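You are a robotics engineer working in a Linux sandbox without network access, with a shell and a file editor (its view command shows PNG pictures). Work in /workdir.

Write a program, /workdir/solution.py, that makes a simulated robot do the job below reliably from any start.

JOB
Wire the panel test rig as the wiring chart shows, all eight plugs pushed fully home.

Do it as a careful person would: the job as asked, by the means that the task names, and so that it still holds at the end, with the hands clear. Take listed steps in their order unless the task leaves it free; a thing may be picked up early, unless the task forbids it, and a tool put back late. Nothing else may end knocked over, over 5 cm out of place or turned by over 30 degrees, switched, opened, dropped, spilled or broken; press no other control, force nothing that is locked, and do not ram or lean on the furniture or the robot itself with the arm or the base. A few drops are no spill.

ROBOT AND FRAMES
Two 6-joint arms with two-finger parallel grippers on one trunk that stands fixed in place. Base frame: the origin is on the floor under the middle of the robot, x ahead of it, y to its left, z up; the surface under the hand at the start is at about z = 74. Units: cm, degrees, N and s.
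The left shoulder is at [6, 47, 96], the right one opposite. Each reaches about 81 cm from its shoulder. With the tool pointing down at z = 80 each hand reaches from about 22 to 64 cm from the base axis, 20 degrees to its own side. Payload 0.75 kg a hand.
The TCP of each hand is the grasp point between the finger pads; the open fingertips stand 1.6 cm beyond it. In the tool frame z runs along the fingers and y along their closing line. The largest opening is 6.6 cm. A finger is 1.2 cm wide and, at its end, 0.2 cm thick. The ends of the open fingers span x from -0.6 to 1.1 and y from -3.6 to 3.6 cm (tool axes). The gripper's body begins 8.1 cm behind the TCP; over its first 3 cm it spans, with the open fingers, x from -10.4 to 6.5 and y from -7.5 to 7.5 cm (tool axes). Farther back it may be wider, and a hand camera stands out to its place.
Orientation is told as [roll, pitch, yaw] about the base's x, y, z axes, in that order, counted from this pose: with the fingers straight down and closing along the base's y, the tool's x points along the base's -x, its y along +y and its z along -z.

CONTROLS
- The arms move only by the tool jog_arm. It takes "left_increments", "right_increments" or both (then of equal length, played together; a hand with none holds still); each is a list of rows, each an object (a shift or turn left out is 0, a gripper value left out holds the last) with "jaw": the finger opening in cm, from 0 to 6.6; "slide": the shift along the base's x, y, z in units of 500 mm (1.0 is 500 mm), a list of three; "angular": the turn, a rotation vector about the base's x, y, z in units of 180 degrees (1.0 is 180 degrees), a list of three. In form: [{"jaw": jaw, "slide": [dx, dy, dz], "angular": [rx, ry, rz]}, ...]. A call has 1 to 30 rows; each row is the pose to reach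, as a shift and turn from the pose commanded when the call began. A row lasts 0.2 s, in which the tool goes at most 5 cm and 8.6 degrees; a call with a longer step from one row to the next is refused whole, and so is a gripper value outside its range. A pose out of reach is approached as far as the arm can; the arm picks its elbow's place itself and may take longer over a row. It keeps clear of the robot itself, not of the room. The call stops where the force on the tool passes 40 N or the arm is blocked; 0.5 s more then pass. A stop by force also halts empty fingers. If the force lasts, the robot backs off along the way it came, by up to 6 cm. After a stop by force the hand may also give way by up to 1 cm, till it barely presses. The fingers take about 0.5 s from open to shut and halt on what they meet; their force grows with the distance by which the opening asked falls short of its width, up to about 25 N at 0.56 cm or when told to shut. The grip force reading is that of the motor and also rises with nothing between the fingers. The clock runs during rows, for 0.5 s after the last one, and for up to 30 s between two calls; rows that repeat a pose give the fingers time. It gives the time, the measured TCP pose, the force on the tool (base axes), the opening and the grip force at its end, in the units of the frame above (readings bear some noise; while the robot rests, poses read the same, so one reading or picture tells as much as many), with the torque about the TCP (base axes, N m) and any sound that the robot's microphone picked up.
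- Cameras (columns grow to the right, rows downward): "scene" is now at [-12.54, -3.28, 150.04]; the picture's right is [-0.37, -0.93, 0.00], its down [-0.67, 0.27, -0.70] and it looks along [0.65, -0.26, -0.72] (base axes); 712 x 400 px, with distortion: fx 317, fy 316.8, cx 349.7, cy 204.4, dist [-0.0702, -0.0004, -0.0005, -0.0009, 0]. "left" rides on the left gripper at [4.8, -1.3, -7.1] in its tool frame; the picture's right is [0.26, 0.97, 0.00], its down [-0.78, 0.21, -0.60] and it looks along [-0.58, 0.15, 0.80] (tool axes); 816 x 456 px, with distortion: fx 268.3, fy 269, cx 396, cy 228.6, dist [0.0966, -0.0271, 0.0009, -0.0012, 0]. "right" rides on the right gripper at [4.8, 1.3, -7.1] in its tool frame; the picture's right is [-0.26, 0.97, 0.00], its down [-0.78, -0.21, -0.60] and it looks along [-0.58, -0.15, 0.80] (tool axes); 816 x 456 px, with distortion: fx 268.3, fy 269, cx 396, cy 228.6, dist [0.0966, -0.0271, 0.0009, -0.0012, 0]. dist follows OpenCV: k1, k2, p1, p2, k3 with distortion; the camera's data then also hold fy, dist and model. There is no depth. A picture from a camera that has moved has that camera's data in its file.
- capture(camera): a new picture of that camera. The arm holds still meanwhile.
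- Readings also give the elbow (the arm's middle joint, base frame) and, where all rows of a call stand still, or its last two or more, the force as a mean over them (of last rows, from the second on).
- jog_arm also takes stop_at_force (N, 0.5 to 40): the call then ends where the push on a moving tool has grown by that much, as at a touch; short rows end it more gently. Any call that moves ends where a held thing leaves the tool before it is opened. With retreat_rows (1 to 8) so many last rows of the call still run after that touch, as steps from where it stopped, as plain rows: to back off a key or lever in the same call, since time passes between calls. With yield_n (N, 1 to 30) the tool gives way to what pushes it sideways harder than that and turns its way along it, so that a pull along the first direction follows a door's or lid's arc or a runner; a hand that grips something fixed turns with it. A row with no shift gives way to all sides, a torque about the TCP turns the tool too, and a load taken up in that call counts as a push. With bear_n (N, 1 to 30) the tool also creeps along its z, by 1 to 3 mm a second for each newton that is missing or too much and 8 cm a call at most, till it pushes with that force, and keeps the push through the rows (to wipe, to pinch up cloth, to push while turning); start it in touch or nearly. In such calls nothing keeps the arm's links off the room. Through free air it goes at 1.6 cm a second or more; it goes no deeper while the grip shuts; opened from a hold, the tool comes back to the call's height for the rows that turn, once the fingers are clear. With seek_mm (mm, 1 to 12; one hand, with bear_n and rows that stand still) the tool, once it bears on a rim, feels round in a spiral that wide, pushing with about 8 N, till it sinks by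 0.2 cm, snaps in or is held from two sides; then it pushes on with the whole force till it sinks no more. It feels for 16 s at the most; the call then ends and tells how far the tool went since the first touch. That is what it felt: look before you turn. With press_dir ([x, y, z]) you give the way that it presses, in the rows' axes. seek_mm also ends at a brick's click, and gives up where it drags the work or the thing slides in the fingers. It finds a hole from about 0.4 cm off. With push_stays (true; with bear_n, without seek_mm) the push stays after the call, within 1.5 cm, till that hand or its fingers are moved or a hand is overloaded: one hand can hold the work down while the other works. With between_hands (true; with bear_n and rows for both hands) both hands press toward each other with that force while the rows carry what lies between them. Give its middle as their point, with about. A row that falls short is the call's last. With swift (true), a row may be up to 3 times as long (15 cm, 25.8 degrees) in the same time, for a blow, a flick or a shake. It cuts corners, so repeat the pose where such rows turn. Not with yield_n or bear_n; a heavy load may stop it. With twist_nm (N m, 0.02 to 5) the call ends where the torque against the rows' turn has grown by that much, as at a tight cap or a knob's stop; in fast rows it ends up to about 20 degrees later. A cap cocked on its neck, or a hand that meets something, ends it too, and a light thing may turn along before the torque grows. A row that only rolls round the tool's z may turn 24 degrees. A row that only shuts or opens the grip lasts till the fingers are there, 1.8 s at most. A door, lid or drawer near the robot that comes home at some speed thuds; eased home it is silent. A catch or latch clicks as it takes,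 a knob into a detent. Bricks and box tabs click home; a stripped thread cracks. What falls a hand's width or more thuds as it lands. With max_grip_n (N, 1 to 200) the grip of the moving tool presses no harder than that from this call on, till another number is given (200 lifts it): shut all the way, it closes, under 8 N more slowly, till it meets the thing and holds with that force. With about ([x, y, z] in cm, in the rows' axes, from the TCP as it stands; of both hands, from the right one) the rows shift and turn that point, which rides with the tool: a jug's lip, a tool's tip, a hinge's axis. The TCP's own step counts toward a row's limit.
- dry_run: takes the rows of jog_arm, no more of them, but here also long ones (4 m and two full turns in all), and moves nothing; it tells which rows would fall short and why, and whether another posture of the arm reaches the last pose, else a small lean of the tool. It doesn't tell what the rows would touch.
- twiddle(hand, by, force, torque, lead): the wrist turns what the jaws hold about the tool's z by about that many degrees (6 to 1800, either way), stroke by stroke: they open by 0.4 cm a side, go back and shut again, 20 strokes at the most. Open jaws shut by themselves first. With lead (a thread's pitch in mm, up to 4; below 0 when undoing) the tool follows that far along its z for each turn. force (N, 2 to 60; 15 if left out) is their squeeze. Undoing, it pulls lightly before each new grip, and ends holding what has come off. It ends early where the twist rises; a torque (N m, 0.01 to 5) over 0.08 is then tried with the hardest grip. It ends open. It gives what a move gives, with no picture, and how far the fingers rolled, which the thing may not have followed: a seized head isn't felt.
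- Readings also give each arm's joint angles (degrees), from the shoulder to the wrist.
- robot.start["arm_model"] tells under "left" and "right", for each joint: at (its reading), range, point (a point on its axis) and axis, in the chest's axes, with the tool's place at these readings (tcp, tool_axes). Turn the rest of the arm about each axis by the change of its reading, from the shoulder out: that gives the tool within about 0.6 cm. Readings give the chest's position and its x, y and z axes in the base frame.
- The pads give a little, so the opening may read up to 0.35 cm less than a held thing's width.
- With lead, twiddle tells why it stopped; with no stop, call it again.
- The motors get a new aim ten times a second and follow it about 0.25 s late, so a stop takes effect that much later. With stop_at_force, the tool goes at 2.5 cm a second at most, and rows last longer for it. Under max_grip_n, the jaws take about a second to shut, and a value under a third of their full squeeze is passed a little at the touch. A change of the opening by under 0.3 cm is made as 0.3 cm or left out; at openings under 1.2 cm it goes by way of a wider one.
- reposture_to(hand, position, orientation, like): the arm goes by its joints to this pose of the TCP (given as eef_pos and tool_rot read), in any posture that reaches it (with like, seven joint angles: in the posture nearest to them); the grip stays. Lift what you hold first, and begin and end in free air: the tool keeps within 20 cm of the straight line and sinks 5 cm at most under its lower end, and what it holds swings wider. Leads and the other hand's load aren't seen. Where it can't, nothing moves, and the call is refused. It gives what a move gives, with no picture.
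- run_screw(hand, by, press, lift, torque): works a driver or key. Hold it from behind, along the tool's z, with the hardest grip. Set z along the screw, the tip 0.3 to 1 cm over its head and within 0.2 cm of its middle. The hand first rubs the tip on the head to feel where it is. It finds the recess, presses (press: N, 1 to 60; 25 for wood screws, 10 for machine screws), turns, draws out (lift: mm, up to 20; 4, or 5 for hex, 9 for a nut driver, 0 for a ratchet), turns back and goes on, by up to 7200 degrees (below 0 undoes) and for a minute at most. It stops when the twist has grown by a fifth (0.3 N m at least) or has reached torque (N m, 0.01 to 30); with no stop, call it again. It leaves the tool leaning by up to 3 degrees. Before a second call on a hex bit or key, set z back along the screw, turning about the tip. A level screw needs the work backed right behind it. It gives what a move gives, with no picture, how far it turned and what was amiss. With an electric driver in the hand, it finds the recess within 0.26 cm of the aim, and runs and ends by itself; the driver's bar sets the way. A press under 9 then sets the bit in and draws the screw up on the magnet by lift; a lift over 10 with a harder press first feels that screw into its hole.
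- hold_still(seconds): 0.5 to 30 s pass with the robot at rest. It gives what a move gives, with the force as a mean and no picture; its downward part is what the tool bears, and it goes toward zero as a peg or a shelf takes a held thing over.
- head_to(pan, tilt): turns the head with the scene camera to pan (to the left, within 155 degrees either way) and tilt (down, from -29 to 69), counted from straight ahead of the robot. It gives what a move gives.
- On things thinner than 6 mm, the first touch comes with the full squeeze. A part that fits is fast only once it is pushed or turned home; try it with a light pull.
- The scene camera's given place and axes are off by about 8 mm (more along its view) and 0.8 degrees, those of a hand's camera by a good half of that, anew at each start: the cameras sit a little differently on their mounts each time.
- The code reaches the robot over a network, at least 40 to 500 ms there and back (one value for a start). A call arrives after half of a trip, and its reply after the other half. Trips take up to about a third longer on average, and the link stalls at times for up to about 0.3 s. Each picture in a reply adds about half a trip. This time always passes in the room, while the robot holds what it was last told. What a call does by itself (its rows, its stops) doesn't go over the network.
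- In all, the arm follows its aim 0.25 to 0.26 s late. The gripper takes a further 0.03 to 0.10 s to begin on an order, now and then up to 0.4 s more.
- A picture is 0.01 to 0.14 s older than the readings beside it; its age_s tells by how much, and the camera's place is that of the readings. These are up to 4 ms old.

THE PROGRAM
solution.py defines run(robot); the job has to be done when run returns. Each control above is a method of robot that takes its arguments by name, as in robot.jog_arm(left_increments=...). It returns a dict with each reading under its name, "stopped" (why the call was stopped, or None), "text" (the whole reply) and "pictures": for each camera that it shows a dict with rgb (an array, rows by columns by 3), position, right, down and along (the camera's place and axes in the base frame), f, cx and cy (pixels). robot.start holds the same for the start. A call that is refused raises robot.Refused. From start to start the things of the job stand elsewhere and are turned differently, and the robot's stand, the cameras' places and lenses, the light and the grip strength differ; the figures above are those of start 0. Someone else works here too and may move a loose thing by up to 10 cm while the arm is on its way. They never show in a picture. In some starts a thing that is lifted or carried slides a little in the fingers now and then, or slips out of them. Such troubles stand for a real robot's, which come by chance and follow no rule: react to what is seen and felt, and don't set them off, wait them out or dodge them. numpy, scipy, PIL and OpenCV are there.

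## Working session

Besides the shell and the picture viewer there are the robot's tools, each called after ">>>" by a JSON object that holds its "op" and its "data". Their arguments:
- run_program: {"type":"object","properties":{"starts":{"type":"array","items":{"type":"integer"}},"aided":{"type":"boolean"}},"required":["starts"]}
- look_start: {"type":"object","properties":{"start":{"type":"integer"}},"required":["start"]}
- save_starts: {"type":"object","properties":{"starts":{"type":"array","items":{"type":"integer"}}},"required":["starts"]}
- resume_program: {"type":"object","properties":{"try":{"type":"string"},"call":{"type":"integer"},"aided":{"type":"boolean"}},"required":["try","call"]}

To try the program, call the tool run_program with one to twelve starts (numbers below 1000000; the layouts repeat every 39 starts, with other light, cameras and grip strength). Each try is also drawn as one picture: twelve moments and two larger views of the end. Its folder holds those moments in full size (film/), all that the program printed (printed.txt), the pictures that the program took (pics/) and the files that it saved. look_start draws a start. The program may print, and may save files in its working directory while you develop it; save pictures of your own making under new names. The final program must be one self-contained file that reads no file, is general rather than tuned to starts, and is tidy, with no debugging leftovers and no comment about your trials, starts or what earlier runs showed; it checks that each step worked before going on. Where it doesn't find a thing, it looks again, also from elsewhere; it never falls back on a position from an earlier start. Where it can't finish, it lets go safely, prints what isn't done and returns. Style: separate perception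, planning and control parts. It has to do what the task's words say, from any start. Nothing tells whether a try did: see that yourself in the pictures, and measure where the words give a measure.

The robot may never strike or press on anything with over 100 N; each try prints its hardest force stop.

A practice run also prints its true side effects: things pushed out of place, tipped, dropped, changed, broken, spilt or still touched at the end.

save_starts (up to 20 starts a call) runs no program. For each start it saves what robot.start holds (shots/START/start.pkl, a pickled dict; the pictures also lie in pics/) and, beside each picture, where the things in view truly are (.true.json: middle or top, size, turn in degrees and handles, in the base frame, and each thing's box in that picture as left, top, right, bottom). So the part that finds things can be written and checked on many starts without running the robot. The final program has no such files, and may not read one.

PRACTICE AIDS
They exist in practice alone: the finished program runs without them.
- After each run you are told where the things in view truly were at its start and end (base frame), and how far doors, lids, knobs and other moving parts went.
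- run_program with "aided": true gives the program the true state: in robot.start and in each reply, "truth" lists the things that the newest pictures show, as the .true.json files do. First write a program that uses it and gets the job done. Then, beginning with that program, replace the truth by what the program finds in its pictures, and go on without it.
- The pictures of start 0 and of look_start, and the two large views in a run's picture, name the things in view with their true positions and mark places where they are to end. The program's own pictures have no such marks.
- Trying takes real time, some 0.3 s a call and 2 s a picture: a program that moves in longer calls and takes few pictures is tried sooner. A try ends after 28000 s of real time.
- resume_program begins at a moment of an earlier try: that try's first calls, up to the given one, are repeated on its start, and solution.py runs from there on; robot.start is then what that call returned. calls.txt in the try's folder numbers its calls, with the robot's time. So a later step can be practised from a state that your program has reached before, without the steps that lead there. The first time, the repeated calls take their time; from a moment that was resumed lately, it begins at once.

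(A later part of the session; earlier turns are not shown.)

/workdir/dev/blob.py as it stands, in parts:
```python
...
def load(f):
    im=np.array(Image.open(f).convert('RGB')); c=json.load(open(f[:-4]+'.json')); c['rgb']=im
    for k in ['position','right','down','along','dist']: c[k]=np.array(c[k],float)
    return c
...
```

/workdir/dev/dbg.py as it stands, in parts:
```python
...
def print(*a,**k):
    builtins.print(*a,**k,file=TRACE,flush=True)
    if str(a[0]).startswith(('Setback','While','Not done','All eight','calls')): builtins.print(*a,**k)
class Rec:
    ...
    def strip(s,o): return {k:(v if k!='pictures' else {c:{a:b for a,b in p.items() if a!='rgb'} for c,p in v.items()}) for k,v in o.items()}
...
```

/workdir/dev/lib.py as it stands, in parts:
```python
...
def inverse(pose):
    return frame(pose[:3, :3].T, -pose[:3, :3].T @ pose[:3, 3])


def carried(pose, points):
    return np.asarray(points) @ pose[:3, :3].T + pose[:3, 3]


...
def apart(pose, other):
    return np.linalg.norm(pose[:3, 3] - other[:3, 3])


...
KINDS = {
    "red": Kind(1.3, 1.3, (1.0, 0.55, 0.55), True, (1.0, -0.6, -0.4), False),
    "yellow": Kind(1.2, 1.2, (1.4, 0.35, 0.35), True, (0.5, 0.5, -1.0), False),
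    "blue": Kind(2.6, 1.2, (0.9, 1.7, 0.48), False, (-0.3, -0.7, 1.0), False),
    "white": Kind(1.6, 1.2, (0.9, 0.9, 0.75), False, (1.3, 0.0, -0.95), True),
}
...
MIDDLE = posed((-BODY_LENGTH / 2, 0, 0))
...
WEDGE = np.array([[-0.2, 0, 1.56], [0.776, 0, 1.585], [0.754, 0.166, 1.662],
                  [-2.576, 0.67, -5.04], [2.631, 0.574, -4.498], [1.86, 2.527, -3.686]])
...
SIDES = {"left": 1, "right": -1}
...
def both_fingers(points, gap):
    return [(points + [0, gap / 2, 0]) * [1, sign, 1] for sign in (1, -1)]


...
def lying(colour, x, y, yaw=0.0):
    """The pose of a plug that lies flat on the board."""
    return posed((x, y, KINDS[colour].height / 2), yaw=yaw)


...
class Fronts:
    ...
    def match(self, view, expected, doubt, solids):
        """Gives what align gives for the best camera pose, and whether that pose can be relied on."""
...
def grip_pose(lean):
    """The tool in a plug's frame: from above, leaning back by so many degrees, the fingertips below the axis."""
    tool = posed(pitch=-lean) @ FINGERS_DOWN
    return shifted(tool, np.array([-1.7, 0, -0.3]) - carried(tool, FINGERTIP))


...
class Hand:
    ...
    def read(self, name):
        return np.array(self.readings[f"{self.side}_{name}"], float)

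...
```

```bash
cd /workdir && grep -n -A25 "MOVE yellow right lean 30 (-13.44" runs/035_start162/trace.txt | cut -c1-220; python3 - <<'P'
import pickle,numpy as np
log=pickle.load(open('runs/035_start162/log.pkl','rb'))
k=[i for i,e in enumerate(log) if 'right_joint angles' in e[2] and abs(e[2]['right_joint angles'][4])>100][0]
for i in range(k-5,min(k+25,len(log))):
    e=log[i]; print(i,e[0],list(e[1])[:1],e[2].get('right_joint angles'),e[2].get('right_eef_pos'),e[2].get('right_tool_rot'),e[2].get('stopped'))
P
```

```text
231:MOVE yellow right lean 30 (-13.44 -10.88 0.60 | -0.1 0.0 25.4) -> (-15.19 8.70 0.60 | 0.0 0.0 30.2) end None
232-   #391 pic96 r like 0.974 ink 8.0 [ 0.1   0.   -0.15 -0.01  0.01  0.01] 
233-   hover (-13.51 -10.81 0.60 | -0.4 0.2 26.1) q0.93 TRUE (-14.45 -11.40 0.60|26 88) (-9.95 -17.32 0.60|36 90)
234-   #395 took gap 1.09 held [0.   0.34 0.   0.06 0.   0.03]
235-Setback: a pose is out of the right hand's reach.
236-   #400 ["right hand out of reach, approached as far as the arm can: row 4 (row 4: the arm can't take that pose from this posture; short by 0.6 cm and 0.0 degrees)"]
237-While clearing the right hand: a pose is out of the right hand's reach.
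238-   #402 pic97 r like 0.971 ink 11.8 [-0.01  0.    0.13  0.01 -0.04  0.02] 
239-   inspect red (0.03 9.00 3.20 | -1.1 0.0 -0.0) q1.00 TRUE (-1.41 9.03 3.20|142 90) (-1.43 27.54 3.20|-3 91)
240-Setback: a pose is out of the right hand's reach.
241-While clearing the right hand: a pose is out of the right hand's reach.
242-   #408 pic98 r like 0.980 ink 14.8 [ 0.03 -0.02 -0.    0.    0.01 -0.04] 
243-   inspect white (-0.01 -7.19 3.21 | 3.8 -0.4 0.4) q0.96 TRUE (-1.32 -7.17 3.20|0 91) (-7.71 -13.58 0.60|4 90)
244-Setback: a pose is out of the right hand's reach.
245-While clearing the right hand: a pose is out of the right hand's reach.
246-   #414 pic99 r like 0.994 ink 2.7 [-0.01 -0.1   0.   -0.04  0.02  0.01] 
247-   inspect red (-0.02 27.50 3.20 | 29.7 0.1 -0.2) q1.00 TRUE (-1.41 9.03 3.20|142 90) (-1.43 27.54 3.20|-3 91)
248-Setback: a pose is out of the right hand's reach.
249-While clearing the right hand: a pose is out of the right hand's reach.
250-   #419 pic100 l like 0.951 ink 0.5 [-0.   -0.01  0.01  0.    0.    0.01] 
251-Setback: a pose is out of the right hand's reach.
252-While clearing the right hand: a pose is out of the right hand's reach.
253-   #425 pic101 r like 0.975 ink 13.0 [ 0.07  0.1   0.02  0.01 -0.04  0.01] 
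254-   inspect red (0.02 8.99 3.20 | -2.3 0.1 -0.2) q1.00 TRUE (-1.41 9.03 3.20|142 90) (-1.43 27.54 3.20|-3 91)
255-Setback: a pose is out of the right hand's reach.
256-While clearing the right hand: a pose is out of the right hand's reach.
388 capture ['camera'] None None None None
389 capture ['camera'] None None None None
390 jog_arm ['right_increments'] [17.2, -4.7, 0.0, 143.5, 26.8, 10.4, -33.7] [37.78, -35.45, 86.89] [0.1, -32.2, 25.8] None
391 capture ['camera'] None None None None
392 jog_arm ['right_increments'] [18.6, 15.3, 0.0, 138.5, 91.5, 1.8, -98.2] [39.67, -34.99, 78.56] [-1.5, -26.3, 26.0] None
393 jog_arm ['right_increments'] [18.9, 18.6, 0.0, 139.3, 165.6, 8.3, -171.8] [40.35, -34.51, 77.49] [-1.5, -30.2, 25.9] None
394 jog_arm ['right_increments'] [19.2, 19.8, 0.0, 139.3, 165.8, 8.1, -172.2] [39.84, -34.47, 76.67] [-1.5, -28.8, 26.4] None
395 jog_arm ['right_increments'] [18.9, 19.8, 0.0, 139.3, 162.1, 8.2, -169.0] [39.82, -34.47, 76.68] [-1.2, -28.8, 26.6] None
396 jog_arm ['right_increments'] [21.2, 17.6, 0.0, 143.7, 171.4, 10.2, -176.1] [37.47, -34.23, 76.82] [-1.0, -28.8, 26.5] None
397 jog_arm ['left_increments'] [21.2, 17.6, 0.0, 143.8, 171.4, 10.3, -176.2] [37.43, -34.24, 76.83] [-1.0, -28.8, 26.4] None
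398 jog_arm ['left_increments'] [21.2, 17.6, 0.0, 143.9, 171.4, 10.3, -176.2] [37.42, -34.24, 76.84] [-1.0, -28.8, 26.5] None
399 jog_arm ['right_increments'] [21.2, 17.6, 0.0, 143.9, 171.4, 10.3, -176.2] [37.42, -34.23, 76.84] [-1.0, -28.8, 26.5] None
400 jog_arm ['right_increments'] [23.2, 4.7, 0.0, 146.6, 169.5, 0.9, -173.0] [36.0, -34.09, 81.71] [-1.8, -29.6, 27.1] None
401 jog_arm ['right_increments'] [40.4, 38.9, 0.0, 71.9, 165.6, -57.5, -134.3] [51.14, -14.01, 85.83] [-1.7, -17.3, 1.5] None
402 capture ['camera'] None None None None
403 jog_arm ['left_increments'] [40.5, 39.0, 0.0, 71.9, 165.6, -57.5, -134.3] [51.15, -13.99, 85.82] [-1.7, -17.3, 1.5] None
404 jog_arm ['left_increments'] [40.5, 39.0, 0.0, 71.9, 165.6, -57.5, -134.3] [51.15, -13.97, 85.82] [-1.7, -17.3, 1.5] None
405 jog_arm ['right_increments'] [40.5, 39.0, 0.0, 71.8, 166.0, -57.4, -134.3] [51.1, -13.91, 85.8] [-1.4, -17.1, 1.3] None
406 jog_arm ['right_increments'] [41.0, 37.1, 0.0, 71.8, 166.2, -60.4, -134.3] [50.31, -13.99, 87.51] [-2.0, -16.5, 1.3] None
407 jog_arm ['right_increments'] [24.6, 21.7, 0.0, 99.2, 170.1, -43.2, -150.0] [50.6, -29.18, 87.24] [0.3, -17.7, 0.8] None
408 capture ['camera'] None None None None
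409 jog_arm ['left_increments'] [24.6, 21.7, 0.0, 99.3, 170.1, -43.1, -150.0] [50.57, -29.19, 87.21] [0.3, -17.7, 0.8] None
410 jog_arm ['left_increments'] [24.6, 21.7, 0.0, 99.3, 170.1, -43.1, -150.0] [50.56, -29.2, 87.22] [0.3, -17.7, 0.8] None
411 jog_arm ['right_increments'] [24.6, 21.7, 0.0, 99.3, 170.1, -43.1, -150.0] [50.55, -29.21, 87.21] [0.3, -17.7, 0.8] None
412 jog_arm ['right_increments'] [24.6, 19.7, 0.0, 99.4, 170.2, -44.8, -150.0] [50.23, -29.39, 88.6] [0.3, -17.8, 0.5] None
413 jog_arm ['right_increments'] [50.2, 50.8, 0.0, 56.4, 167.6, -34.8, -114.1] [51.51, 3.68, 86.05] [30.8, -25.6, -15.2] None
414 capture ['camera'] None None None None
415 jog_arm ['left_increments'] [50.2, 50.8, 0.0, 56.3, 167.6, -34.8, -114.1] [51.52, 3.7, 86.06] [30.9, -25.6, -15.2] None
416 jog_arm ['left_increments'] [50.2, 50.8, 0.0, 56.3, 167.6, -34.8, -114.1] [51.52, 3.71, 86.06] [30.9, -25.6, -15.2] None
417 jog_arm ['right_increments'] [50.2, 50.8, 0.0, 56.3, 167.2, -34.9, -113.8] [51.55, 3.64, 86.02] [30.7, -25.7, -15.3] None
```

```bash
cd /workdir && dev/brief.sh 035 | sed -E 's/<pic[0-9]+ like[^>]*>//g' | cut -c1-260 | grep -v "out of the right hand's reach" | head -190
```

```text
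== 035_start153
 rR(-6,5,1)![ok 6st 22N -0.04*] wR(-6,-5,-1)![ok 7st 30N 0.04*] bR/30(-6,23,-0)>(-13,9) bL/30(-6,32,11)>(-12,20)
  DROP blue (-9.09 28.11 6.82 | -0.4 0.2 9.3)
  Setback: staged drop.
 bL(-7,31,15)>(-15,19) bR(-13,10,-14)>(-5,-2) bR(-14,20,44)>(-5,3) bR(-5,-2,-8)![MISS 5st 14N -0.76][ok 6st 24N 0.08*] bR(-5,3,43)!
  DROP blue (-3.66 -1.93 3.48 | -0.6 -0.4 -0.1)
  Setback: staged drop.
 bR(-3,-1,33)!
  DROP blue (-3.77 -2.02 5.98 | -0.6 -0.2 -0.0)
  Setback: staged drop.
 bR/30(-4,-2,38)!<hover 0.82><held 6deg -0.18 -0.09>[ok 6st 20N 0.08*] rR/30(-6,13,-8)!
  DROP red (-5.23 24.43 6.12 | 23.1 0.8 -1.9)
  Setback: staged drop.
 rR/30(-6,17,9)!
  DROP red (-6.59 19.99 6.84 | 7.7 -0.2 6.6)
  Setback: staged drop.
 rR/30(-7,17,10)!
  DROP red (-4.31 26.90 6.34 | 27.6 0.2 0.3)
  Setback: staged drop.
 rR/30(-5,20,12)!
  Setback: the socket for the red plug is not to be made out.
<insp -0.01 q0.00><insp 0.06 q0.04> rR(-5,20,11)>(-15,26) rL/0(-15,26,54)>(-13,30) rL(-13,30,57)![ok 6st 25N 0.04*] yR(-7,-23,-1)>(-8,-10) yR(-7,-32,-24)>(-15,-18) yR(-8,-10,0)>(-15,9) yR(-15,-19,-38)![ok 6st 22N -0.00*] yR(-15,10,40)![ok 6st 24N -0.01*] wR(-6
  All eight plugs are home.
  calls 571 MB 182 pics 131 cpu 62 time 1127.9

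== 035_start160
 rL(-6,4,-1)!
  DROP red (-4.01 9.01 4.64 | 0.1 0.4 0.0)
  Setback: staged drop.
 rR(-6,7,12)!
  DROP red (-3.84 9.39 3.45 | 15.1 -0.1 -0.1)
  Setback: staged drop.
 rL(-5,8,15)![ok 6st 20N -0.01*] wR(-7,-4,1)!
  DROP white (-3.82 -7.03 3.32 | 0.3 0.1 0.3)
  Setback: staged drop.
 wR(-5,-7,-9)!
  DROP white (-3.83 -7.10 4.67 | 0.3 0.8 -0.2)
  Setback: staged drop.
 wR/30(-6,-6,-6)!
  DROP white (-3.89 -6.57 4.71 | 0.7 0.0 0.4)
  Setback: staged drop.
 wR/30(-7,-6,-5)!
  DROP white (-4.65 -6.90 6.09 | -0.6 0.6 -1.9)
  Setback: staged drop.
 wR(-7,-6,-7)![ok 7st 19N -0.05*] bL(-6,22,-1)>(-13,9) bL(-7,32,17)>(-10,18) bR(-12,9,-34)>(-13,-10) bR/30(-10,18,26)![ok 7st 21N 0.07*] bR(-13,-10,-36)![ok 7st 22N 0.02*] rL(-6,14,2)![ok 5st 16N 0.07*] yR(-7,-23,-1)>(-10,-9) yR(-7,-32,-21)>(-13,-21) yR(-10,-1
  All eight plugs are home.
  calls 443 MB 178 pics 96 cpu 53 time 788.4

== 035_start161
 rR(-6,5,-0)![ok 5st 19N -0.00*] wR(-6,-4,0)![MISS 9st 33N -0.26]<insp -0.67 q1.00><insp -0.65 q1.00>{B}[ok 7st 21N -0.02*] bL(-6,22,-0)>(-13,9) bL(-7,32,17)>(-10,18) bR(-13,9,-35)>(-5,-2) bR/30(-9,19,23)>(-5,3)
  DROP blue (-4.78 3.24 5.45 | 0.3 -0.6 -4.3)
  Setback: staged drop.
 bR(-5,-2,-14)!
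  DROP blue (-3.47 -17.58 3.84 | 0.9 -0.2 0.1)
  Setback: staged drop.
 bR(-6,6,46)!{B}[ok 5st 21N 0.04*] bR(-3,-18,-21)!
  DROP blue (-3.79 -17.64 3.64 | 0.4 -0.2 0.3)
  Setback: staged drop.
 bR/30(-3,-18,-23)!
  DROP blue (-4.11 -17.18 6.31 | 0.0 0.4 -16.1)
  Setback: staged drop.
 bR(-4,-17,-24)!
  DROP blue (-3.82 -17.72 6.01 | 0.5 0.1 -0.0)
  Setback: staged drop.
 bR/30(-4,-18,-30)!
  DROP blue (-3.50 -17.49 3.59 | 1.1 -0.4 0.2)
  Setback: staged drop.
 bR(-3,-18,-24)!{B}[ok 6st 20N 0.08*] rL(-6,14,-4)!{B}[ok 6st 18N 0.08*] yR(-7,-23,-2)>(-10,-9) yR(-7,-32,-20)>(-15,-18) yR(-10,-10,5)>(-15,9) yR(-15,-18,-39)!{B}[MISS 9st 32N -0.38][MISS 9st 33N -0.50][ok 7st 25N 0.06*] yR(-14,11,39)![ok 6st 24N 0.03*] wR(-6,
  All eight plugs are home.
  calls 558 MB 178 pics 112 cpu 54 time 1052.4

== 035_start162
 rR(-7,4,0)![ok 5st 18N 0.00*] wR(-6,-5,-0)![ok 5st 17N -0.03*] bR/30(-6,22,-0)>(-15,10)
  DROP blue (-14.03 11.13 5.87 | -1.4 -0.2 -25.0)
  Setback: staged drop.
 bL/30(-7,31,-1)>(-10,22) bR(-10,17,-13)>(-5,-2) bR(-9,23,39)>(-5,3)
  DROP blue (-4.91 4.11 6.38 | -1.5 -0.4 -3.3)
  Setback: staged drop.
 bR(-5,-2,-22)>(-13,-10)
  DROP blue (-12.32 -9.38 3.83 | 0.2 -0.2 -26.1)
  Setback: staged drop.
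 bR/30(-5,12,9)!
  Setback: the fingers do not hold the blue plug.
 bR(-5,9,6)!
  Setback: the fingers do not hold the blue plug.
     #184 ["right hand out of reach, approached as far as the arm can: row 1 (row 1: the arm can't take that pose from this posture; short by 0.0 cm and 3.0 degrees)"]
 bR/30(-5,7,-3)!
  Setback: the fingers do not hold the blue plug.
 bR(-6,6,-10)!
  Setback: the fingers do not hold the blue plug.
 bR/30(-6,5,-14)!
     #239 ['stopped in row 1 (right hand): the force on the tool passed its limit at 40 N (the readings are from after the stop); the commanded pose is now the measured one']
  Setback: the fingers do not hold the blue plug.
 rR/30(-4,8,19)!
     #262 ['heard: pop']
  DROP red (-5.21 25.85 3.23 | 27.8 3.4 0.2)
  Setback: staged drop.
<insp -0.14 q0.12><insp -0.12 q0.15> rR(-7,24,59)!<hover 0.83>[ok 6st 24N 0.03*] rR/30(-7,28,72)![ok 5st 31N 0.13*] yR(-7,-22,-0)>(-13,-10) yR(-7,-32,-18)>(-10,-17)
  DROP yellow (-9.54 -17.04 2.57 | 0.6 -0.6 12.5)
  Setback: staged drop.
 yR(-12,-11,26)>(-15,9)
  DROP yellow (-14.09 -10.17 6.00 | -0.1 1.0 29.5)
  Setback: staged drop.
 yR/30(-13,-11,25)>(-15,9)
     #400 ["right hand out of reach, approached as far as the arm can: row 4 (row 4: the arm can't take that pose from this posture; short by 0.6 cm and 0.0 degrees)"]
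  Not done: yellow plug in keypad OUT, yellow plug in tester KEYS, blue plug in tester SIGNAL, blue plug in panel SIGNAL, white plug in panel LAMP.
  calls 469 MB 185 pics 108 cpu 57 time 880.0

== 035_start163
 rR(-6,4,-0)!
  DROP red (-4.71 8.40 6.54 | -0.5 0.2 -0.2)
  Setback: staged drop.
 rR(-8,4,-0)![ok 6st 19N 0.05*] wR(-6,-4,0)!
  DROP white (-5.03 -7.19 6.24 | -0.7 0.7 -0.9)
  Setback: staged drop.
 wR(-8,-4,-1)!
  DROP white (-4.25 -7.17 5.75 | -0.1 0.6 -0.3)
  Setback: staged drop.
 wR/30(-8,-4,1)!
  DROP white (-4.07 -7.21 4.47 | -0.3 0.1 -0.2)
  Setback: staged drop.
 wR/30(-4,-7,-8)!
  DROP white (-3.71 -6.99 4.83 | 0.3 0.0 -0.1)
  Setback: staged drop.
 wR(-5,-7,-10)![ok 6st 14N -0.01*] bL(-6,22,-1)>(-13,9)
  DROP blue (-12.60 10.02 4.29 | 0.9 1.1 -25.1)
  Setback: staged drop.
     odd blue plug TRUE (-8.10 31.52 0.60|1 90) (-12.10 14.35 1.20|-32 96)
 bL(-6,31,-0)>(-8,20)
     odd blue plug TRUE (-8.80 19.81 0.60|-33 90) (-12.10 14.35 1.20|-32 96)
 bR(-11,13,-34)>(-5,-2)<hover 0.82> bR(-6,20,32)>(-5,3) bR(-6,-2,-12)![ok 6st 24N 0.06*] bR(-5,3,37)![ok 7st 21N -0.01*] rL(-6,14,-4)![ok 6st 20N 0.05*] yR(-7,-23,-1)>(-10,-9) yR(-7,-32,-20)>(-8,-21) yR(-10,-9,28)>(-8,6) yR(-7,-21,-35)>(-8,1) yR(-8,5,14)![ok 6
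  All eight plugs are home.
  calls 448 MB 183 pics 98 cpu 56 time 729.8

== 035_start164
 rR(-6,5,0)!
  DROP red (-3.71 8.69 3.09 | -0.1 -0.0 -0.0)
  Setback: staged drop.
 rR(-4,9,15)![ok 6st 22N -0.04*] wR(-6,-5,-1)![ok 7st 23N -0.04*] bR/30(-6,22,-1)>(-13,9)
  DROP blue (-12.55 9.27 5.51 | -1.2 0.1 -25.5)
  Setback: staged drop.
     odd blue plug TRUE (-7.80 31.48 0.60|3 90) (-11.48 15.45 1.00|-29 96)
 bL(-6,31,1)>(-10,22)
  DROP blue (-9.73 21.93 3.76 | -0.2 -0.4 -3.0)
  Setback: staged drop.
     odd blue plug TRUE (-9.73 24.02 0.60|-25 90) (-11.48 15.45 1.00|-29 96)
 bR(-10,15,-26)>(-5,-3)<hover 0.84>
  DROP blue (-7.43 4.53 6.24 | -0.2 0.6 -24.5)
  Setback: staged drop.
 bR(-10,11,-32)>(-5,-3) bR(-8,24,46)>(-13,10) bR(-5,-2,-10)>(-13,-10) bR(-13,11,21)!
  DROP blue (-8.63 3.75 6.49 | -0.2 0.7 9.3)
  Setback: staged drop.
 bR/30(-13,10,26)!
  DROP blue (-5.94 0.03 6.89 | 0.1 0.1 4.4)
  Setback: staged drop.
 bR(-11,4,4)!
     #230 ['stopped in row 3 (right hand): the force on the tool passed its limit at 40 N (the readings are from after the stop); the commanded pose is now the measured one']
     #232 ['heard: pop']
  Setback: stopped in row 3 (right hand): the force on the tool passed its limit at 40 N (the readings are from after the stop); the commanded pose is now the measured one.
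<insp -0.13 q0.14><insp -0.14 q0.09> rR(-1,2,-32)!
     #256 ['stopped in row 4 (right hand): the force on the tool passed its limit at 47 N (the readings are from after the stop); the commanded pose is now the measured one']
  Setback: stopped in row 4 (right hand): the force on the tool passed its limit at 47 N (the readings are from after the stop); the commanded pose is now the measured one.
<insp -0.11 q0.11><insp -0.09 q0.12> rR/30(-1,2,-31)![ok 6st 21N -0.11*] bR/30(-11,4,4)!<held -8deg 0.04 0.07>[ok 6st 20N 0.07*] bR/30(-12,-11,-22)![ok 5st 22N 0.08*] rR/30(-6,12,-14)![ok 5st 29N 0.10*] yR(-6,-23,-1)>(-10,-9) yR(-7,-32,-19)>(-15,-18) yR(-10,-1
  All eight plugs are home.
  calls 524 MB 184 pics 118 cpu 59 time 880.0
```

```bash
cd /workdir && cat > dev/t47.py <<'P'
# force at the end of settle (the call before jaw=0), and loose neighbours that the open fingers would meet
import glob,re,os,pickle,sys
exec(open('dev/lib.py').read())
F=[]
def clearance(tool,gap,plugs):
    edges = np.linspace(WEDGE[:3], WEDGE[3:], 16).reshape(-1, 3)
    P = carried(tool, np.concatenate(both_fingers(edges, gap)))
    best=9
    for c,pose in plugs:
        L=np.abs(carried(inverse(pose@MIDDLE),P)); L=L[(L[:,2]<1.2)&(L[:,0]<2.4)]
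        if len(L): best=min(best,L[:,1].min()-KINDS[c].width/2)
    return best
out=[]
names={k[0]:k for k in KINDS}
for d in sorted(glob.glob('runs/02[1-9]_*')+glob.glob('runs/03*')):
    if not os.path.exists(d+'/log.pkl'): continue
    log=pickle.load(open(d+'/log.pkl','rb'))
    for i,(n,kw,o) in enumerate(log):
        for s in SIDES:
            r=kw.get(s+'_increments')
            if r and len(r)==2 and r[0].get('jaw')==0:
                F.append((np.linalg.norm(log[i-1][2][s+'_force']),os.path.basename(d),i,log[i-1][2][s+'_force']))
    f=d+'/trace.txt' if os.path.exists(d+'/trace.txt') else d+'/printed.txt'
    for l in open(f):
        if ' survey ' in l: S=[(names[a],lying(names[a],float(x),float(y),float(w)),float(q)) for a,x,y,w,q in re.findall(r'(\w)\((\S+?),(\S+?),(\S+?),q(\S+?)\)',l)]
        g=re.match(r'MOVE (\w+) (\w+) lean (\d+) \((\S+) (\S+) \S+ \| \S+ \S+ (\S+)\)',l)
        if g:
            c=g[1]; p=lying(c,float(g[4]),float(g[5]),float(g[6]))
            N=[(k,P) for k,P,q in S if q>=0.8 and (k!=c or apart(P@MIDDLE,p@MIDDLE)>1.2)]
            out.append((clearance(p@grip_pose(int(g[3])),KINDS[c].width+2,N),os.path.basename(d),l.strip()[:80]))
print(len(F),np.percentile([f[0] for f in F],[50,90,99]))
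for f in sorted(F,reverse=True)[:10]: print('%.0f'%f[0],*f[1:])
out.sort(); print(len(out))
for o in out[:25]: print('%.2f'%o[0],*o[1:])
P
python3 dev/t47.py
```

```text
1011 [ 3.88458492  7.48999332 11.69245292]
33 032_start7 124 [1.2, 2.2, 32.6]
15 035_start162 261 [7.1, 7.1, 11.7]
15 035_start162 161 [1.3, 6.4, 13.5]
14 035_start160 201 [-5.6, -11.4, 4.7]
13 025_start90 304 [-4.5, 11.7, 4.8]
13 033_start145 105 [-5.7, -11.4, 3.1]
13 034_start154 102 [-6.8, -10.3, 3.3]
12 025_start73 279 [-4.3, 9.6, 6.4]
12 034_start156 88 [-7.4, 9.2, 2.7]
12 021_start70 182 [-6.4, 10.0, 1.6]
994
-1.27 035_start162 MOVE red right lean 30 (-4.30 7.61 0.65 | -0.1 0.0 19.4) -> (0.00 27.50 3.20 | 3
-0.69 035_start161 MOVE blue right lean 30 (-4.26 -17.92 0.59 | 0.1 0.2 -30.4) -> (0.00 -18.00 3.20
-0.67 032_start7 MOVE white right lean 20 (-5.61 -5.76 0.60 | 0.1 0.0 -32.7) -> (0.00 -7.20 3.20 
-0.64 033_start142 MOVE blue right lean 20 (-6.35 17.66 0.60 | 0.1 0.0 13.3) -> (-5.01 1.87 0.60 | 
-0.64 025_start89 MOVE blue right lean 20 (-6.17 17.54 0.60 | 0.1 0.0 13.4) -> (-5.01 2.86 0.60 | 
-0.63 035_start162 MOVE blue right lean 30 (-5.43 11.69 0.60 | -0.0 0.1 8.7) -> (0.00 -1.80 3.20 | 
-0.62 033_start146 MOVE blue left lean 20 (-7.05 17.34 0.60 | -0.1 0.1 3.1) -> (-5.10 3.48 0.60 | 0
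-0.61 022_start59 MOVE blue right lean 30 (-6.44 17.48 0.60 | 0.0 0.0 13.0) -> (-5.01 2.88 0.60 | 
-0.60 025_start105 MOVE blue right lean 20 (-6.28 18.03 0.60 | 0.1 0.0 23.7) -> (-5.00 2.92 0.60 | 
-0.59 031_start142 MOVE blue right lean 20 (-6.31 18.24 0.60 | 0.1 -0.0 21.1) -> (-5.00 1.88 0.60 |
-0.59 034_start152 MOVE blue right lean 20 (-6.59 18.08 0.60 | 0.1 -0.0 19.1) -> (-5.01 2.87 0.60 |
-0.59 023_start65 MOVE blue right lean 30 (-6.29 17.74 0.60 | 0.0 0.0 13.2) -> (-5.00 2.91 0.60 | 
-0.58 024_start74 MOVE blue right lean 30 (-6.13 17.64 0.60 | 0.0 0.0 12.6) -> (-5.00 2.92 0.60 | 
-0.58 023_start63 MOVE blue right lean 20 (-6.20 17.86 0.60 | 0.1 0.0 23.6) -> (-5.01 1.88 0.60 | 
-0.56 035_start161 MOVE blue right lean 20 (-3.86 -17.37 0.59 | 0.1 0.2 -24.5) -> (0.00 -18.00 3.20
-0.54 021_start66 MOVE blue right lean 20 (-6.29 17.83 0.60 | 0.1 -0.0 23.0) -> (-5.00 2.96 0.60 |
-0.49 023_start64 MOVE blue right lean 20 (-6.65 18.11 0.60 | 0.0 0.1 20.9) -> (-5.00 2.90 0.60 | 
-0.48 021_start53 MOVE blue left lean 20 (-6.99 17.46 0.60 | -0.0 0.0 3.3) -> (-5.10 3.47 0.60 | 0
-0.44 023_start68 MOVE blue left lean 20 (-7.09 17.48 0.60 | -0.2 0.1 4.9) -> (-5.11 3.47 0.60 | 0
-0.43 035_start162 MOVE blue right lean 20 (-5.16 9.28 0.60 | -0.0 0.1 6.0) -> (0.00 -1.80 3.20 | 0
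-0.41 024_start75 MOVE blue right lean 20 (-7.86 17.95 0.60 | -0.0 0.0 1.6) -> (-5.07 -2.43 0.60 |
-0.41 032_start22 MOVE white right lean 20 (-4.87 -5.98 0.60 | 0.1 0.0 -3.4) -> (0.00 -7.20 3.20 |
-0.41 035_start162 MOVE blue right lean 30 (-5.92 5.08 0.60 | -0.0 0.0 -13.8) -> (0.00 -1.80 3.20 |
-0.38 032_start11 MOVE blue right lean 20 (-7.44 18.20 0.60 | 0.1 -0.0 33.3) -> (0.00 -1.80 3.20 |
-0.37 035_start162 MOVE blue right lean 30 (-5.36 7.42 0.60 | 0.0 0.0 -2.7) -> (0.00 -1.80 3.20 | 0
```

```bash
cd /workdir && for r in 033_start142 025_start89 033_start146 034_start152; do grep -B1 -A4 -E "MOVE blue \w+ lean 20 \(-[67]\.[0-9]+ 1[78]\." runs/$r/trace.txt | cut -c1-330; echo; done; grep -B1 -A4 "MOVE blue right lean 30 (-4.26 -17.92" runs/035_start161/trace.txt | cut -c1-330;  grep -B1 -A14 "MOVE white right lean 20 (-5.61 -5.76" runs/032_start7/trace.txt | cut -c1-330
```

```text
#109 t=186 pic27 survey r(-6.3,13.5,-7,q0.9) b(-5.3,-4.3,-28,q1.0) b(-6.3,17.7,13,q0.8) b(-8.1,-4.0,-175,q0.6) y(-6.5,-31.5,-1,q1.0) y(-6.5,-22.6,-2,q1.0) b(-5.2,-4.1,-24,q1.0) w(-6.4,-13.6,1,q0.9)
MOVE blue right lean 20 (-6.35 17.66 0.60 | 0.1 0.0 13.3) -> (-5.01 1.87 0.60 | 0.0 0.0 -5.3) end None
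   #111 pic28 r like 0.983 ink 6.3 [-0.13  0.08 -0.09  0.03 -0.01 -0.03] 
   hover (-6.41 17.88 0.60 | 0.2 0.1 17.2) q0.98 TRUE (-7.75 17.50 0.60|17 90) (-6.65 -3.60 0.70|-26 92)
   #115 took gap 2.5 held [ 0.    0.35  0.   -0.17  0.   -0.21]
   #121 pic29 l like 0.875 ink 5.5 [ 0.04 -0.01  0.    0.01 -0.01 -0.01] 

#108 t=219 pic27 survey r(-6.5,13.3,-9,q0.8) b(-5.1,-2.5,-20,q1.0) b(-6.2,17.5,13,q0.9) w(-6.5,-13.4,2,q1.0) r(-6.4,13.5,-5,q1.0) y(-6.5,-31.5,-1,q1.0) y(-6.5,-22.6,-1,q1.0) b(-6.2,17.7,17,q0.7) b(-5.0,-2.5,-20,q0.9) w(-6.5,-13.5,2,q0.9)
MOVE blue right lean 20 (-6.17 17.54 0.60 | 0.1 0.0 13.4) -> (-5.01 2.86 0.60 | 0.0 0.0 -5.7) end None
   #110 pic28 r like 0.988 ink 6.7 [-0.12 -0.01 -0.1   0.01 -0.01 -0.07] 
   hover (-6.21 17.64 0.59 | 0.1 0.2 15.2) q1.00 TRUE (-7.55 17.30 0.60|15 90) (-6.35 -2.00 0.60|-19 90)
   #114 took gap 2.5 held [ 0.    0.2   0.   -0.13  0.   -0.05]
   #120 pic29 l like 0.951 ink 3.2 [ 0.01 -0.    0.01  0.    0.   -0.  ] 

#110 t=176 pic27 survey r(-6.4,13.4,-8,q1.0) y(-6.5,-22.5,0,q1.0) b(-7.0,17.3,3,q1.0) b(-15.0,-1.9,-35,q0.9) w(-6.4,-13.5,3,q1.0) r(-6.4,13.4,-7,q1.0) r(-16.6,15.6,158,q0.5) y(-6.5,-31.6,-2,q1.0) y(-6.5,-22.5,-1,q1.0) b(-7.2,17.4,5,q0.9) b(-15.0,-2.0,-35,q0.9) w(-6.5,-13.4,3,q0.9)
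MOVE blue left lean 20 (-7.05 17.34 0.60 | -0.1 0.1 3.1) -> (-5.10 3.48 0.60 | 0.0 0.0 -22.0) end None
   #112 pic28 l like 0.987 ink 5.8 [-0.12 -0.    0.    0.04  0.    0.01] 
   hover (-7.16 17.41 0.60 | -0.0 -0.0 4.9) q0.98 TRUE (-8.55 17.30 0.60|4 90) (-16.15 -1.10 0.60|-35 90)
   #116 took gap 2.48 held [ 0.    0.06  0.   -0.19  0.   -0.09]
   #122 pic29 l like 0.959 ink 6.7 [ 0.03  0.09 -0.01 -0.01  0.01  0.01] 

#110 t=180 pic27 survey r(-6.3,13.3,-11,q0.6) b(-6.6,18.1,19,q1.0) w(-6.3,-13.7,5,q1.0) r(-6.0,13.9,-1,q0.9) y(-6.5,-31.6,-2,q1.0) y(-6.5,-22.6,-1,q1.0) b(-6.7,18.2,21,q0.7) b(-5.0,-2.5,-19,q1.0) b(-6.7,18.2,21,q0.6) w(-6.2,-13.5,5,q1.0)
MOVE blue right lean 20 (-6.59 18.08 0.60 | 0.1 -0.0 19.1) -> (-5.01 2.87 0.60 | 0.0 0.0 -5.1) end None
   #112 pic28 r like 0.985 ink 8.5 [-0.06  0.05 -0.04 -0.01  0.02  0.  ] 
   hover (-6.70 18.17 0.59 | 0.0 0.2 19.3) q0.98 TRUE (-8.05 17.70 0.60|20 90) (-6.35 -2.10 0.60|-20 90)
   #116 took gap 2.5 held [ 0.    0.37  0.   -0.22  0.   -0.2 ]
   #122 pic29 l like 0.956 ink 3.9 [-0.01 -0.01 -0.01  0.02 -0.02  0.  ] 

#280 t=526 pic65 survey r(-6.4,13.5,-4,q0.8) b(-4.3,-17.9,-30,q1.0) w(-6.3,-13.6,2,q1.0) r(-6.3,13.5,-4,q1.0) y(-6.5,-31.5,-1,q1.0) y(-6.5,-22.5,-1,q1.0) b(-4.2,-17.8,-28,q1.0) w(-6.4,-13.6,2,q0.9)
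MOVE blue right lean 30 (-4.26 -17.92 0.59 | 0.1 0.2 -30.4) -> (0.00 -18.00 3.20 | 0.0 0.0 0.0) end 1
   #282 pic66 r like 0.989 ink 8.5 [-0.08 -0.09  0.11 -0.05 -0.01  0.01] 
   hover (-4.24 -17.87 0.59 | -0.0 0.4 -28.2) q1.00 TRUE (-1.35 -1.80 3.20|0 90) (-5.55 -17.20 0.60|-29 89)
   #286 took gap 2.48 held [ 0.    0.06  0.   -0.19  0.    0.05]
DROP blue (-3.50 -17.49 3.59 | 1.1 -0.4 0.2)
#115 t=239 pic29 survey r(-6.5,13.5,-1,q1.0) r(-6.5,4.5,0,q1.0) r(-18.4,3.6,-163,q0.6) b(-7.5,-7.4,-9,q1.0) w(-5.8,-5.8,-34,q0.9) r(-6.4,13.6,2,q0.9) r(-6.6,4.6,1,q1.0) y(-6.5,-31.5,-1,q1.0) y(-6.5,-22.6,-2,q1.0) b(-7.5,-7.4,-9,q1.0) w(-5.6,-5.8,-33,q1.0) w(-6.3,-13.9,-23,q0.9) w(-5.8,-5.6,-33,q0.9)
MOVE white right lean 20 (-5.61 -5.76 0.60 | 0.1 0.0 -32.7) -> (0.00 -7.20 3.20 | 0.0 0.0 0.0) end 0
   #117 pic30 r like 0.947 ink 12.5 [-0.03 -0.03  0.02  0.02 -0.   -0.01] 
   hover (-5.82 -5.72 0.60 | 0.0 0.1 -33.6) q0.97 TRUE (-6.96 -4.87 0.60|-33 90) (-7.52 -13.28 0.60|-23 90)
   #124 took gap 1.49 held [ 0.   -0.37  0.    0.24  0.   -0.18]
   #127 pic31 r like 0.986 ink 5.1 [ 0.07  0.02 -0.03 -0.01  0.02 -0.01] 
   heldfit q0.90
   held change [-0.   -0.27  0.   -0.02  0.   -0.04] plug (-2.58 -7.51 2.92 | -0.3 0.3 -0.1) TRUE (-3.92 -7.51 2.90|1 90) (-8.12 -13.09 0.60|-8 90)
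   creep (-1.21 -7.15 3.19)   creep (-1.06 -7.35 3.14)   creep (-0.83 -7.22 3.18)   before press (-0.83 -7.22 3.18 | -0.5 0.1 0.2) F 4
   #137 press True -0.74/9 -0.67/11 -0.52/14 -0.47/18 -0.16/15* -0.15/5 (-0.15 -7.22 3.23 | 0.4 -0.1 -0.4) 1.49
   #141 pic32 r like 0.863 ink 14.0 [-0.01  0.   -0.03 -0.03 -0.01  0.02] 
   inspect white (-0.08 -7.20 3.21 | 3.6 -0.4 0.2) q0.97 TRUE (-1.52 -7.17 3.20|0 89) (-8.12 -13.19 0.60|-2 90)
   #142 ['heard: thud']
   #144 pic33 r like 0.977 ink 15.6 [-0.02  0.02  0.09  0.02 -0.03 -0.02] 
   inspect blue (-0.22 -1.81 3.20 | 0.9 -0.1 0.9) q1.00 TRUE (-1.62 -1.77 3.20|1 91) (-13.54 -11.98 0.70|16 86)
Not done: red plug in supply OUT, red plug in tester DC IN, yellow plug in keypad OUT, yellow plug in tester KEYS, blue plug in tester SIGNAL, blue plug in panel SIGNAL, white plug in panel LAMP.
```

```bash
cd /workdir && python3 - <<'P'
exec(open('dev/lib.py').read())
np.set_printoptions(suppress=True,precision=2)
p=lying('blue',-6.35,17.66,13.3); tool=p@grip_pose(20)
edges = np.linspace(WEDGE[:3], WEDGE[3:], 16).reshape(-1, 3)
P = carried(tool, np.concatenate(both_fingers(edges, 4.6)))
L=carried(inverse(lying('red',-6.3,13.5,-7)@MIDDLE),P)
print(L[(np.abs(L[:,2])<1.2)&(L[:,1]<3)])
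P
```

```text
[[ 0.47  1.53 -0.14]
 [-0.39  1.22 -0.5 ]
 [-0.28  1.08 -0.57]
 [ 0.48  1.49  0.32]
 [-0.61  1.09 -0.16]
 [-0.41  0.86 -0.26]
 [ 0.49  1.45  0.79]
 [-0.84  0.97  0.18]
 [-0.53  0.65  0.05]
 [-1.06  0.84  0.51]
 [-0.66  0.43  0.36]
 [-1.29  0.72  0.85]
 [-0.78  0.22  0.67]
 [-1.52  0.59  1.19]
 [-0.91  0.01  0.98]]
```

```bash
cd /workdir && python3 - <<'P'
s=open('dev/t47.py').read()
a=s.index('def clearance'); b=s.index('out=[]')
s=s[:a]+'''def clearance(tool,gap,plugs):
    P = carried(tool, np.concatenate(both_fingers(WEDGE[:3], gap)))
    best=9
    for c,pose in plugs:
        L=np.abs(carried(inverse(pose@MIDDLE),P))[:,:2]-[1.4,KINDS[c].width/2]
        best=min(best,L.max(1).min())
    return best
'''+s[b:]
open('dev/t47.py','w').write(s)
P
python3 dev/t47.py | tail -26; grep -E -B1 -A3 "MOVE (blue|red) right lean .. \(-[45]\.[0-9]+ (11.69|9.28|7.42|5.08|7.61)" runs/035_start162/trace.txt | cut -c1-300
```

```text
994
-0.62 035_start162 MOVE blue right lean 30 (-5.43 11.69 0.60 | -0.0 0.1 8.7) -> (0.00 -1.80 3.20 | 
-0.43 035_start162 MOVE blue right lean 20 (-5.16 9.28 0.60 | -0.0 0.1 6.0) -> (0.00 -1.80 3.20 | 0
-0.41 035_start162 MOVE blue right lean 30 (-5.92 5.08 0.60 | -0.0 0.0 -13.8) -> (0.00 -1.80 3.20 |
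-0.37 035_start162 MOVE blue right lean 30 (-5.36 7.42 0.60 | 0.0 0.0 -2.7) -> (0.00 -1.80 3.20 | 0
-0.34 035_start162 MOVE blue right lean 20 (-5.66 6.16 0.60 | 0.0 0.0 -10.1) -> (0.00 -1.80 3.20 | 
-0.33 032_start7 MOVE white right lean 20 (-5.61 -5.76 0.60 | 0.1 0.0 -32.7) -> (0.00 -7.20 3.20 
-0.04 035_start162 MOVE red right lean 30 (-4.30 7.61 0.65 | -0.1 0.0 19.4) -> (0.00 27.50 3.20 | 3
0.06 024_start75 MOVE red right lean 20 (-7.43 3.57 0.65 | 0.0 0.1 0.3) -> (0.00 9.00 3.20 | 0.0 
0.11 024_start75 MOVE blue right lean 20 (-7.86 17.95 0.60 | -0.0 0.0 1.6) -> (-5.07 -2.43 0.60 |
0.21 022_start59 MOVE blue right lean 30 (-6.44 17.48 0.60 | 0.0 0.0 13.0) -> (-5.01 2.88 0.60 | 
0.33 033_start146 MOVE blue left lean 20 (-7.05 17.34 0.60 | -0.1 0.1 3.1) -> (-5.10 3.48 0.60 | 0
0.35 021_start66 MOVE blue right lean 20 (-6.29 17.83 0.60 | 0.1 -0.0 23.0) -> (-5.00 2.96 0.60 |
0.37 024_start74 MOVE blue right lean 30 (-6.13 17.64 0.60 | 0.0 0.0 12.6) -> (-5.00 2.92 0.60 | 
0.39 025_start89 MOVE blue right lean 20 (-6.17 17.54 0.60 | 0.1 0.0 13.4) -> (-5.01 2.86 0.60 | 
0.43 023_start63 MOVE blue right lean 20 (-6.20 17.86 0.60 | 0.1 0.0 23.6) -> (-5.01 1.88 0.60 | 
0.43 033_start142 MOVE blue right lean 20 (-6.35 17.66 0.60 | 0.1 0.0 13.3) -> (-5.01 1.87 0.60 | 
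0.45 021_start53 MOVE blue left lean 20 (-6.99 17.46 0.60 | -0.0 0.0 3.3) -> (-5.10 3.47 0.60 | 0
0.48 034_start152 MOVE blue right lean 20 (-6.59 18.08 0.60 | 0.1 -0.0 19.1) -> (-5.01 2.87 0.60 |
0.50 031_start142 MOVE blue right lean 20 (-6.31 18.24 0.60 | 0.1 -0.0 21.1) -> (-5.00 1.88 0.60 |
0.51 023_start68 MOVE blue left lean 20 (-7.09 17.48 0.60 | -0.2 0.1 4.9) -> (-5.11 3.47 0.60 | 0
0.52 023_start65 MOVE blue right lean 30 (-6.29 17.74 0.60 | 0.0 0.0 13.2) -> (-5.00 2.91 0.60 | 
0.53 025_start105 MOVE blue right lean 20 (-6.28 18.03 0.60 | 0.1 0.0 23.7) -> (-5.00 2.92 0.60 | 
0.57 032_start22 MOVE white right lean 20 (-4.87 -5.98 0.60 | 0.1 0.0 -3.4) -> (0.00 -7.20 3.20 |
0.61 023_start64 MOVE blue right lean 20 (-6.65 18.11 0.60 | 0.0 0.1 20.9) -> (-5.00 2.90 0.60 | 
0.78 032_start11 MOVE blue right lean 20 (-7.48 9.13 0.60 | -0.1 0.0 -13.2) -> (-10.16 -8.64 0.60
#153 t=281 pic39 survey r(-6.4,13.4,-8,q1.0) b(-5.5,11.0,-3,q0.7) r(-6.4,13.6,-4,q0.9) y(-6.5,-31.5,-0,q1.0) y(-6.5,-22.5,-1,q1.0) b(-5.4,11.7,9,q1.0) b(-10.9,-8.0,-39,q1.0) w(-6.5,-13.5,2,q0.7)
MOVE blue right lean 30 (-5.43 11.69 0.60 | -0.0 0.1 8.7) -> (0.00 -1.80 3.20 | 0.0 0.0 0.0) end 0
   #155 pic40 r like 0.985 ink 8.8 [-0.07  0.04  0.03 -0.02 -0.05 -0.02] 
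   hover (-5.50 11.59 0.59 | -0.1 0.2 7.4) q1.00 TRUE (-6.95 11.44 0.60|7 90) (-12.03 -7.15 0.60|-38 88)
Setback: the fingers do not hold the blue plug.
--
#174 t=327 pic44 survey r(-5.4,11.1,-0,q1.0) b(-5.2,9.2,4,q0.7) b(-5.5,8.1,-13,q0.6) r(-5.4,11.2,2,q0.9) y(-6.5,-31.4,-1,q1.0) y(-6.5,-22.5,-2,q1.0) b(-5.2,9.3,6,q0.8) b(-10.9,-8.1,-39,q1.0) w(-6.2,-13.7,-0,q0.7)
MOVE blue right lean 20 (-5.16 9.28 0.60 | -0.0 0.1 6.0) -> (0.00 -1.80 3.20 | 0.0 0.0 0.0) end 0
   #176 pic45 r like 0.984 ink 7.2 [-0.03 -0.1  -0.03  0.02 -0.01  0.01] 
   hover (-5.20 9.11 0.60 | -0.1 -0.0 3.5) q0.95 TRUE (-6.61 9.04 0.60|3 90) (-12.03 -7.15 0.60|-38 88)
Setback: the fingers do not hold the blue plug.
--
#194 t=371 pic49 survey r(-5.4,9.3,-6,q1.0) r(-5.4,9.4,-4,q0.8) y(-6.5,-31.5,-1,q1.0) y(-6.5,-22.5,-1,q1.0) b(-5.4,7.4,-3,q0.9) b(-10.9,-8.1,-39,q1.0) b(-6.4,7.5,-3,q0.5) w(-6.4,-13.6,1,q0.8)
MOVE blue right lean 30 (-5.36 7.42 0.60 | 0.0 0.0 -2.7) -> (0.00 -1.80 3.20 | 0.0 0.0 0.0) end 0
   #196 pic50 r like 0.980 ink 10.2 [-0.02 -0.03 -0.04  0.03 -0.02 -0.02] 
   hover (-5.41 7.32 0.60 | -0.0 0.1 -4.2) q0.90 TRUE (-6.88 7.44 0.60|-4 90) (-12.03 -7.15 0.60|-38 88)
Setback: the fingers do not hold the blue plug.
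--
#232 t=455 pic59 survey r(-5.5,6.9,-19,q0.8) r(-5.5,6.9,-19,q0.8) b(-6.0,4.9,-18,q0.8) r(-5.4,7.0,-15,q0.9) y(-6.5,-31.5,-0,q1.0) y(-6.5,-22.6,-1,q1.0) b(-5.9,5.1,-14,q0.9) b(-10.9,-8.0,-39,q1.0) w(-6.4,-13.6,2,q0.7)
MOVE blue right lean 30 (-5.92 5.08 0.60 | -0.0 0.0 -13.8) -> (0.00 -1.80 3.20 | 0.0 0.0 0.0) end 0
   #234 pic60 r like 0.976 ink 8.9 [ 0.07  0.02 -0.03 -0.01  0.02  0.  ] 
   hover (-5.93 4.99 0.59 | 0.1 0.2 -14.3) q0.88 TRUE (-7.34 5.33 0.60|-14 90) (-12.03 -7.15 0.60|-38 88)
   #239 ['stopped in row 1 (right hand): the force on the tool passed its limit at 40 N (the readings are from after the stop); the commanded pose is now the measured one']
--
#252 t=494 pic64 survey r(-4.4,7.6,18,q0.9) r(-4.4,7.5,18,q0.9) b(-5.6,3.9,-13,q0.9) r(-4.3,7.6,19,q0.9) y(-6.5,-31.4,-0,q1.0) y(-6.5,-22.5,-1,q1.0) b(-5.5,3.8,-16,q1.0) b(-10.9,-8.0,-38,q1.0) w(-6.4,-13.6,1,q0.7)
MOVE red right lean 30 (-4.30 7.61 0.65 | -0.1 0.0 19.4) -> (0.00 27.50 3.20 | 30.0 0.0 0.0) end 0
   #254 pic65 r like 0.984 ink 7.8 [ 0.03  0.06  0.   -0.01 -0.03 -0.03] 
   hover (-4.36 7.59 0.65 | -0.5 0.1 19.0) q0.93 TRUE (-5.67 7.16 0.70|117 90) (-1.41 9.03 3.20|0 91)
   #261 took gap 1.22 held [ 0.    0.02  0.   -0.08  0.   -0.14]
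```

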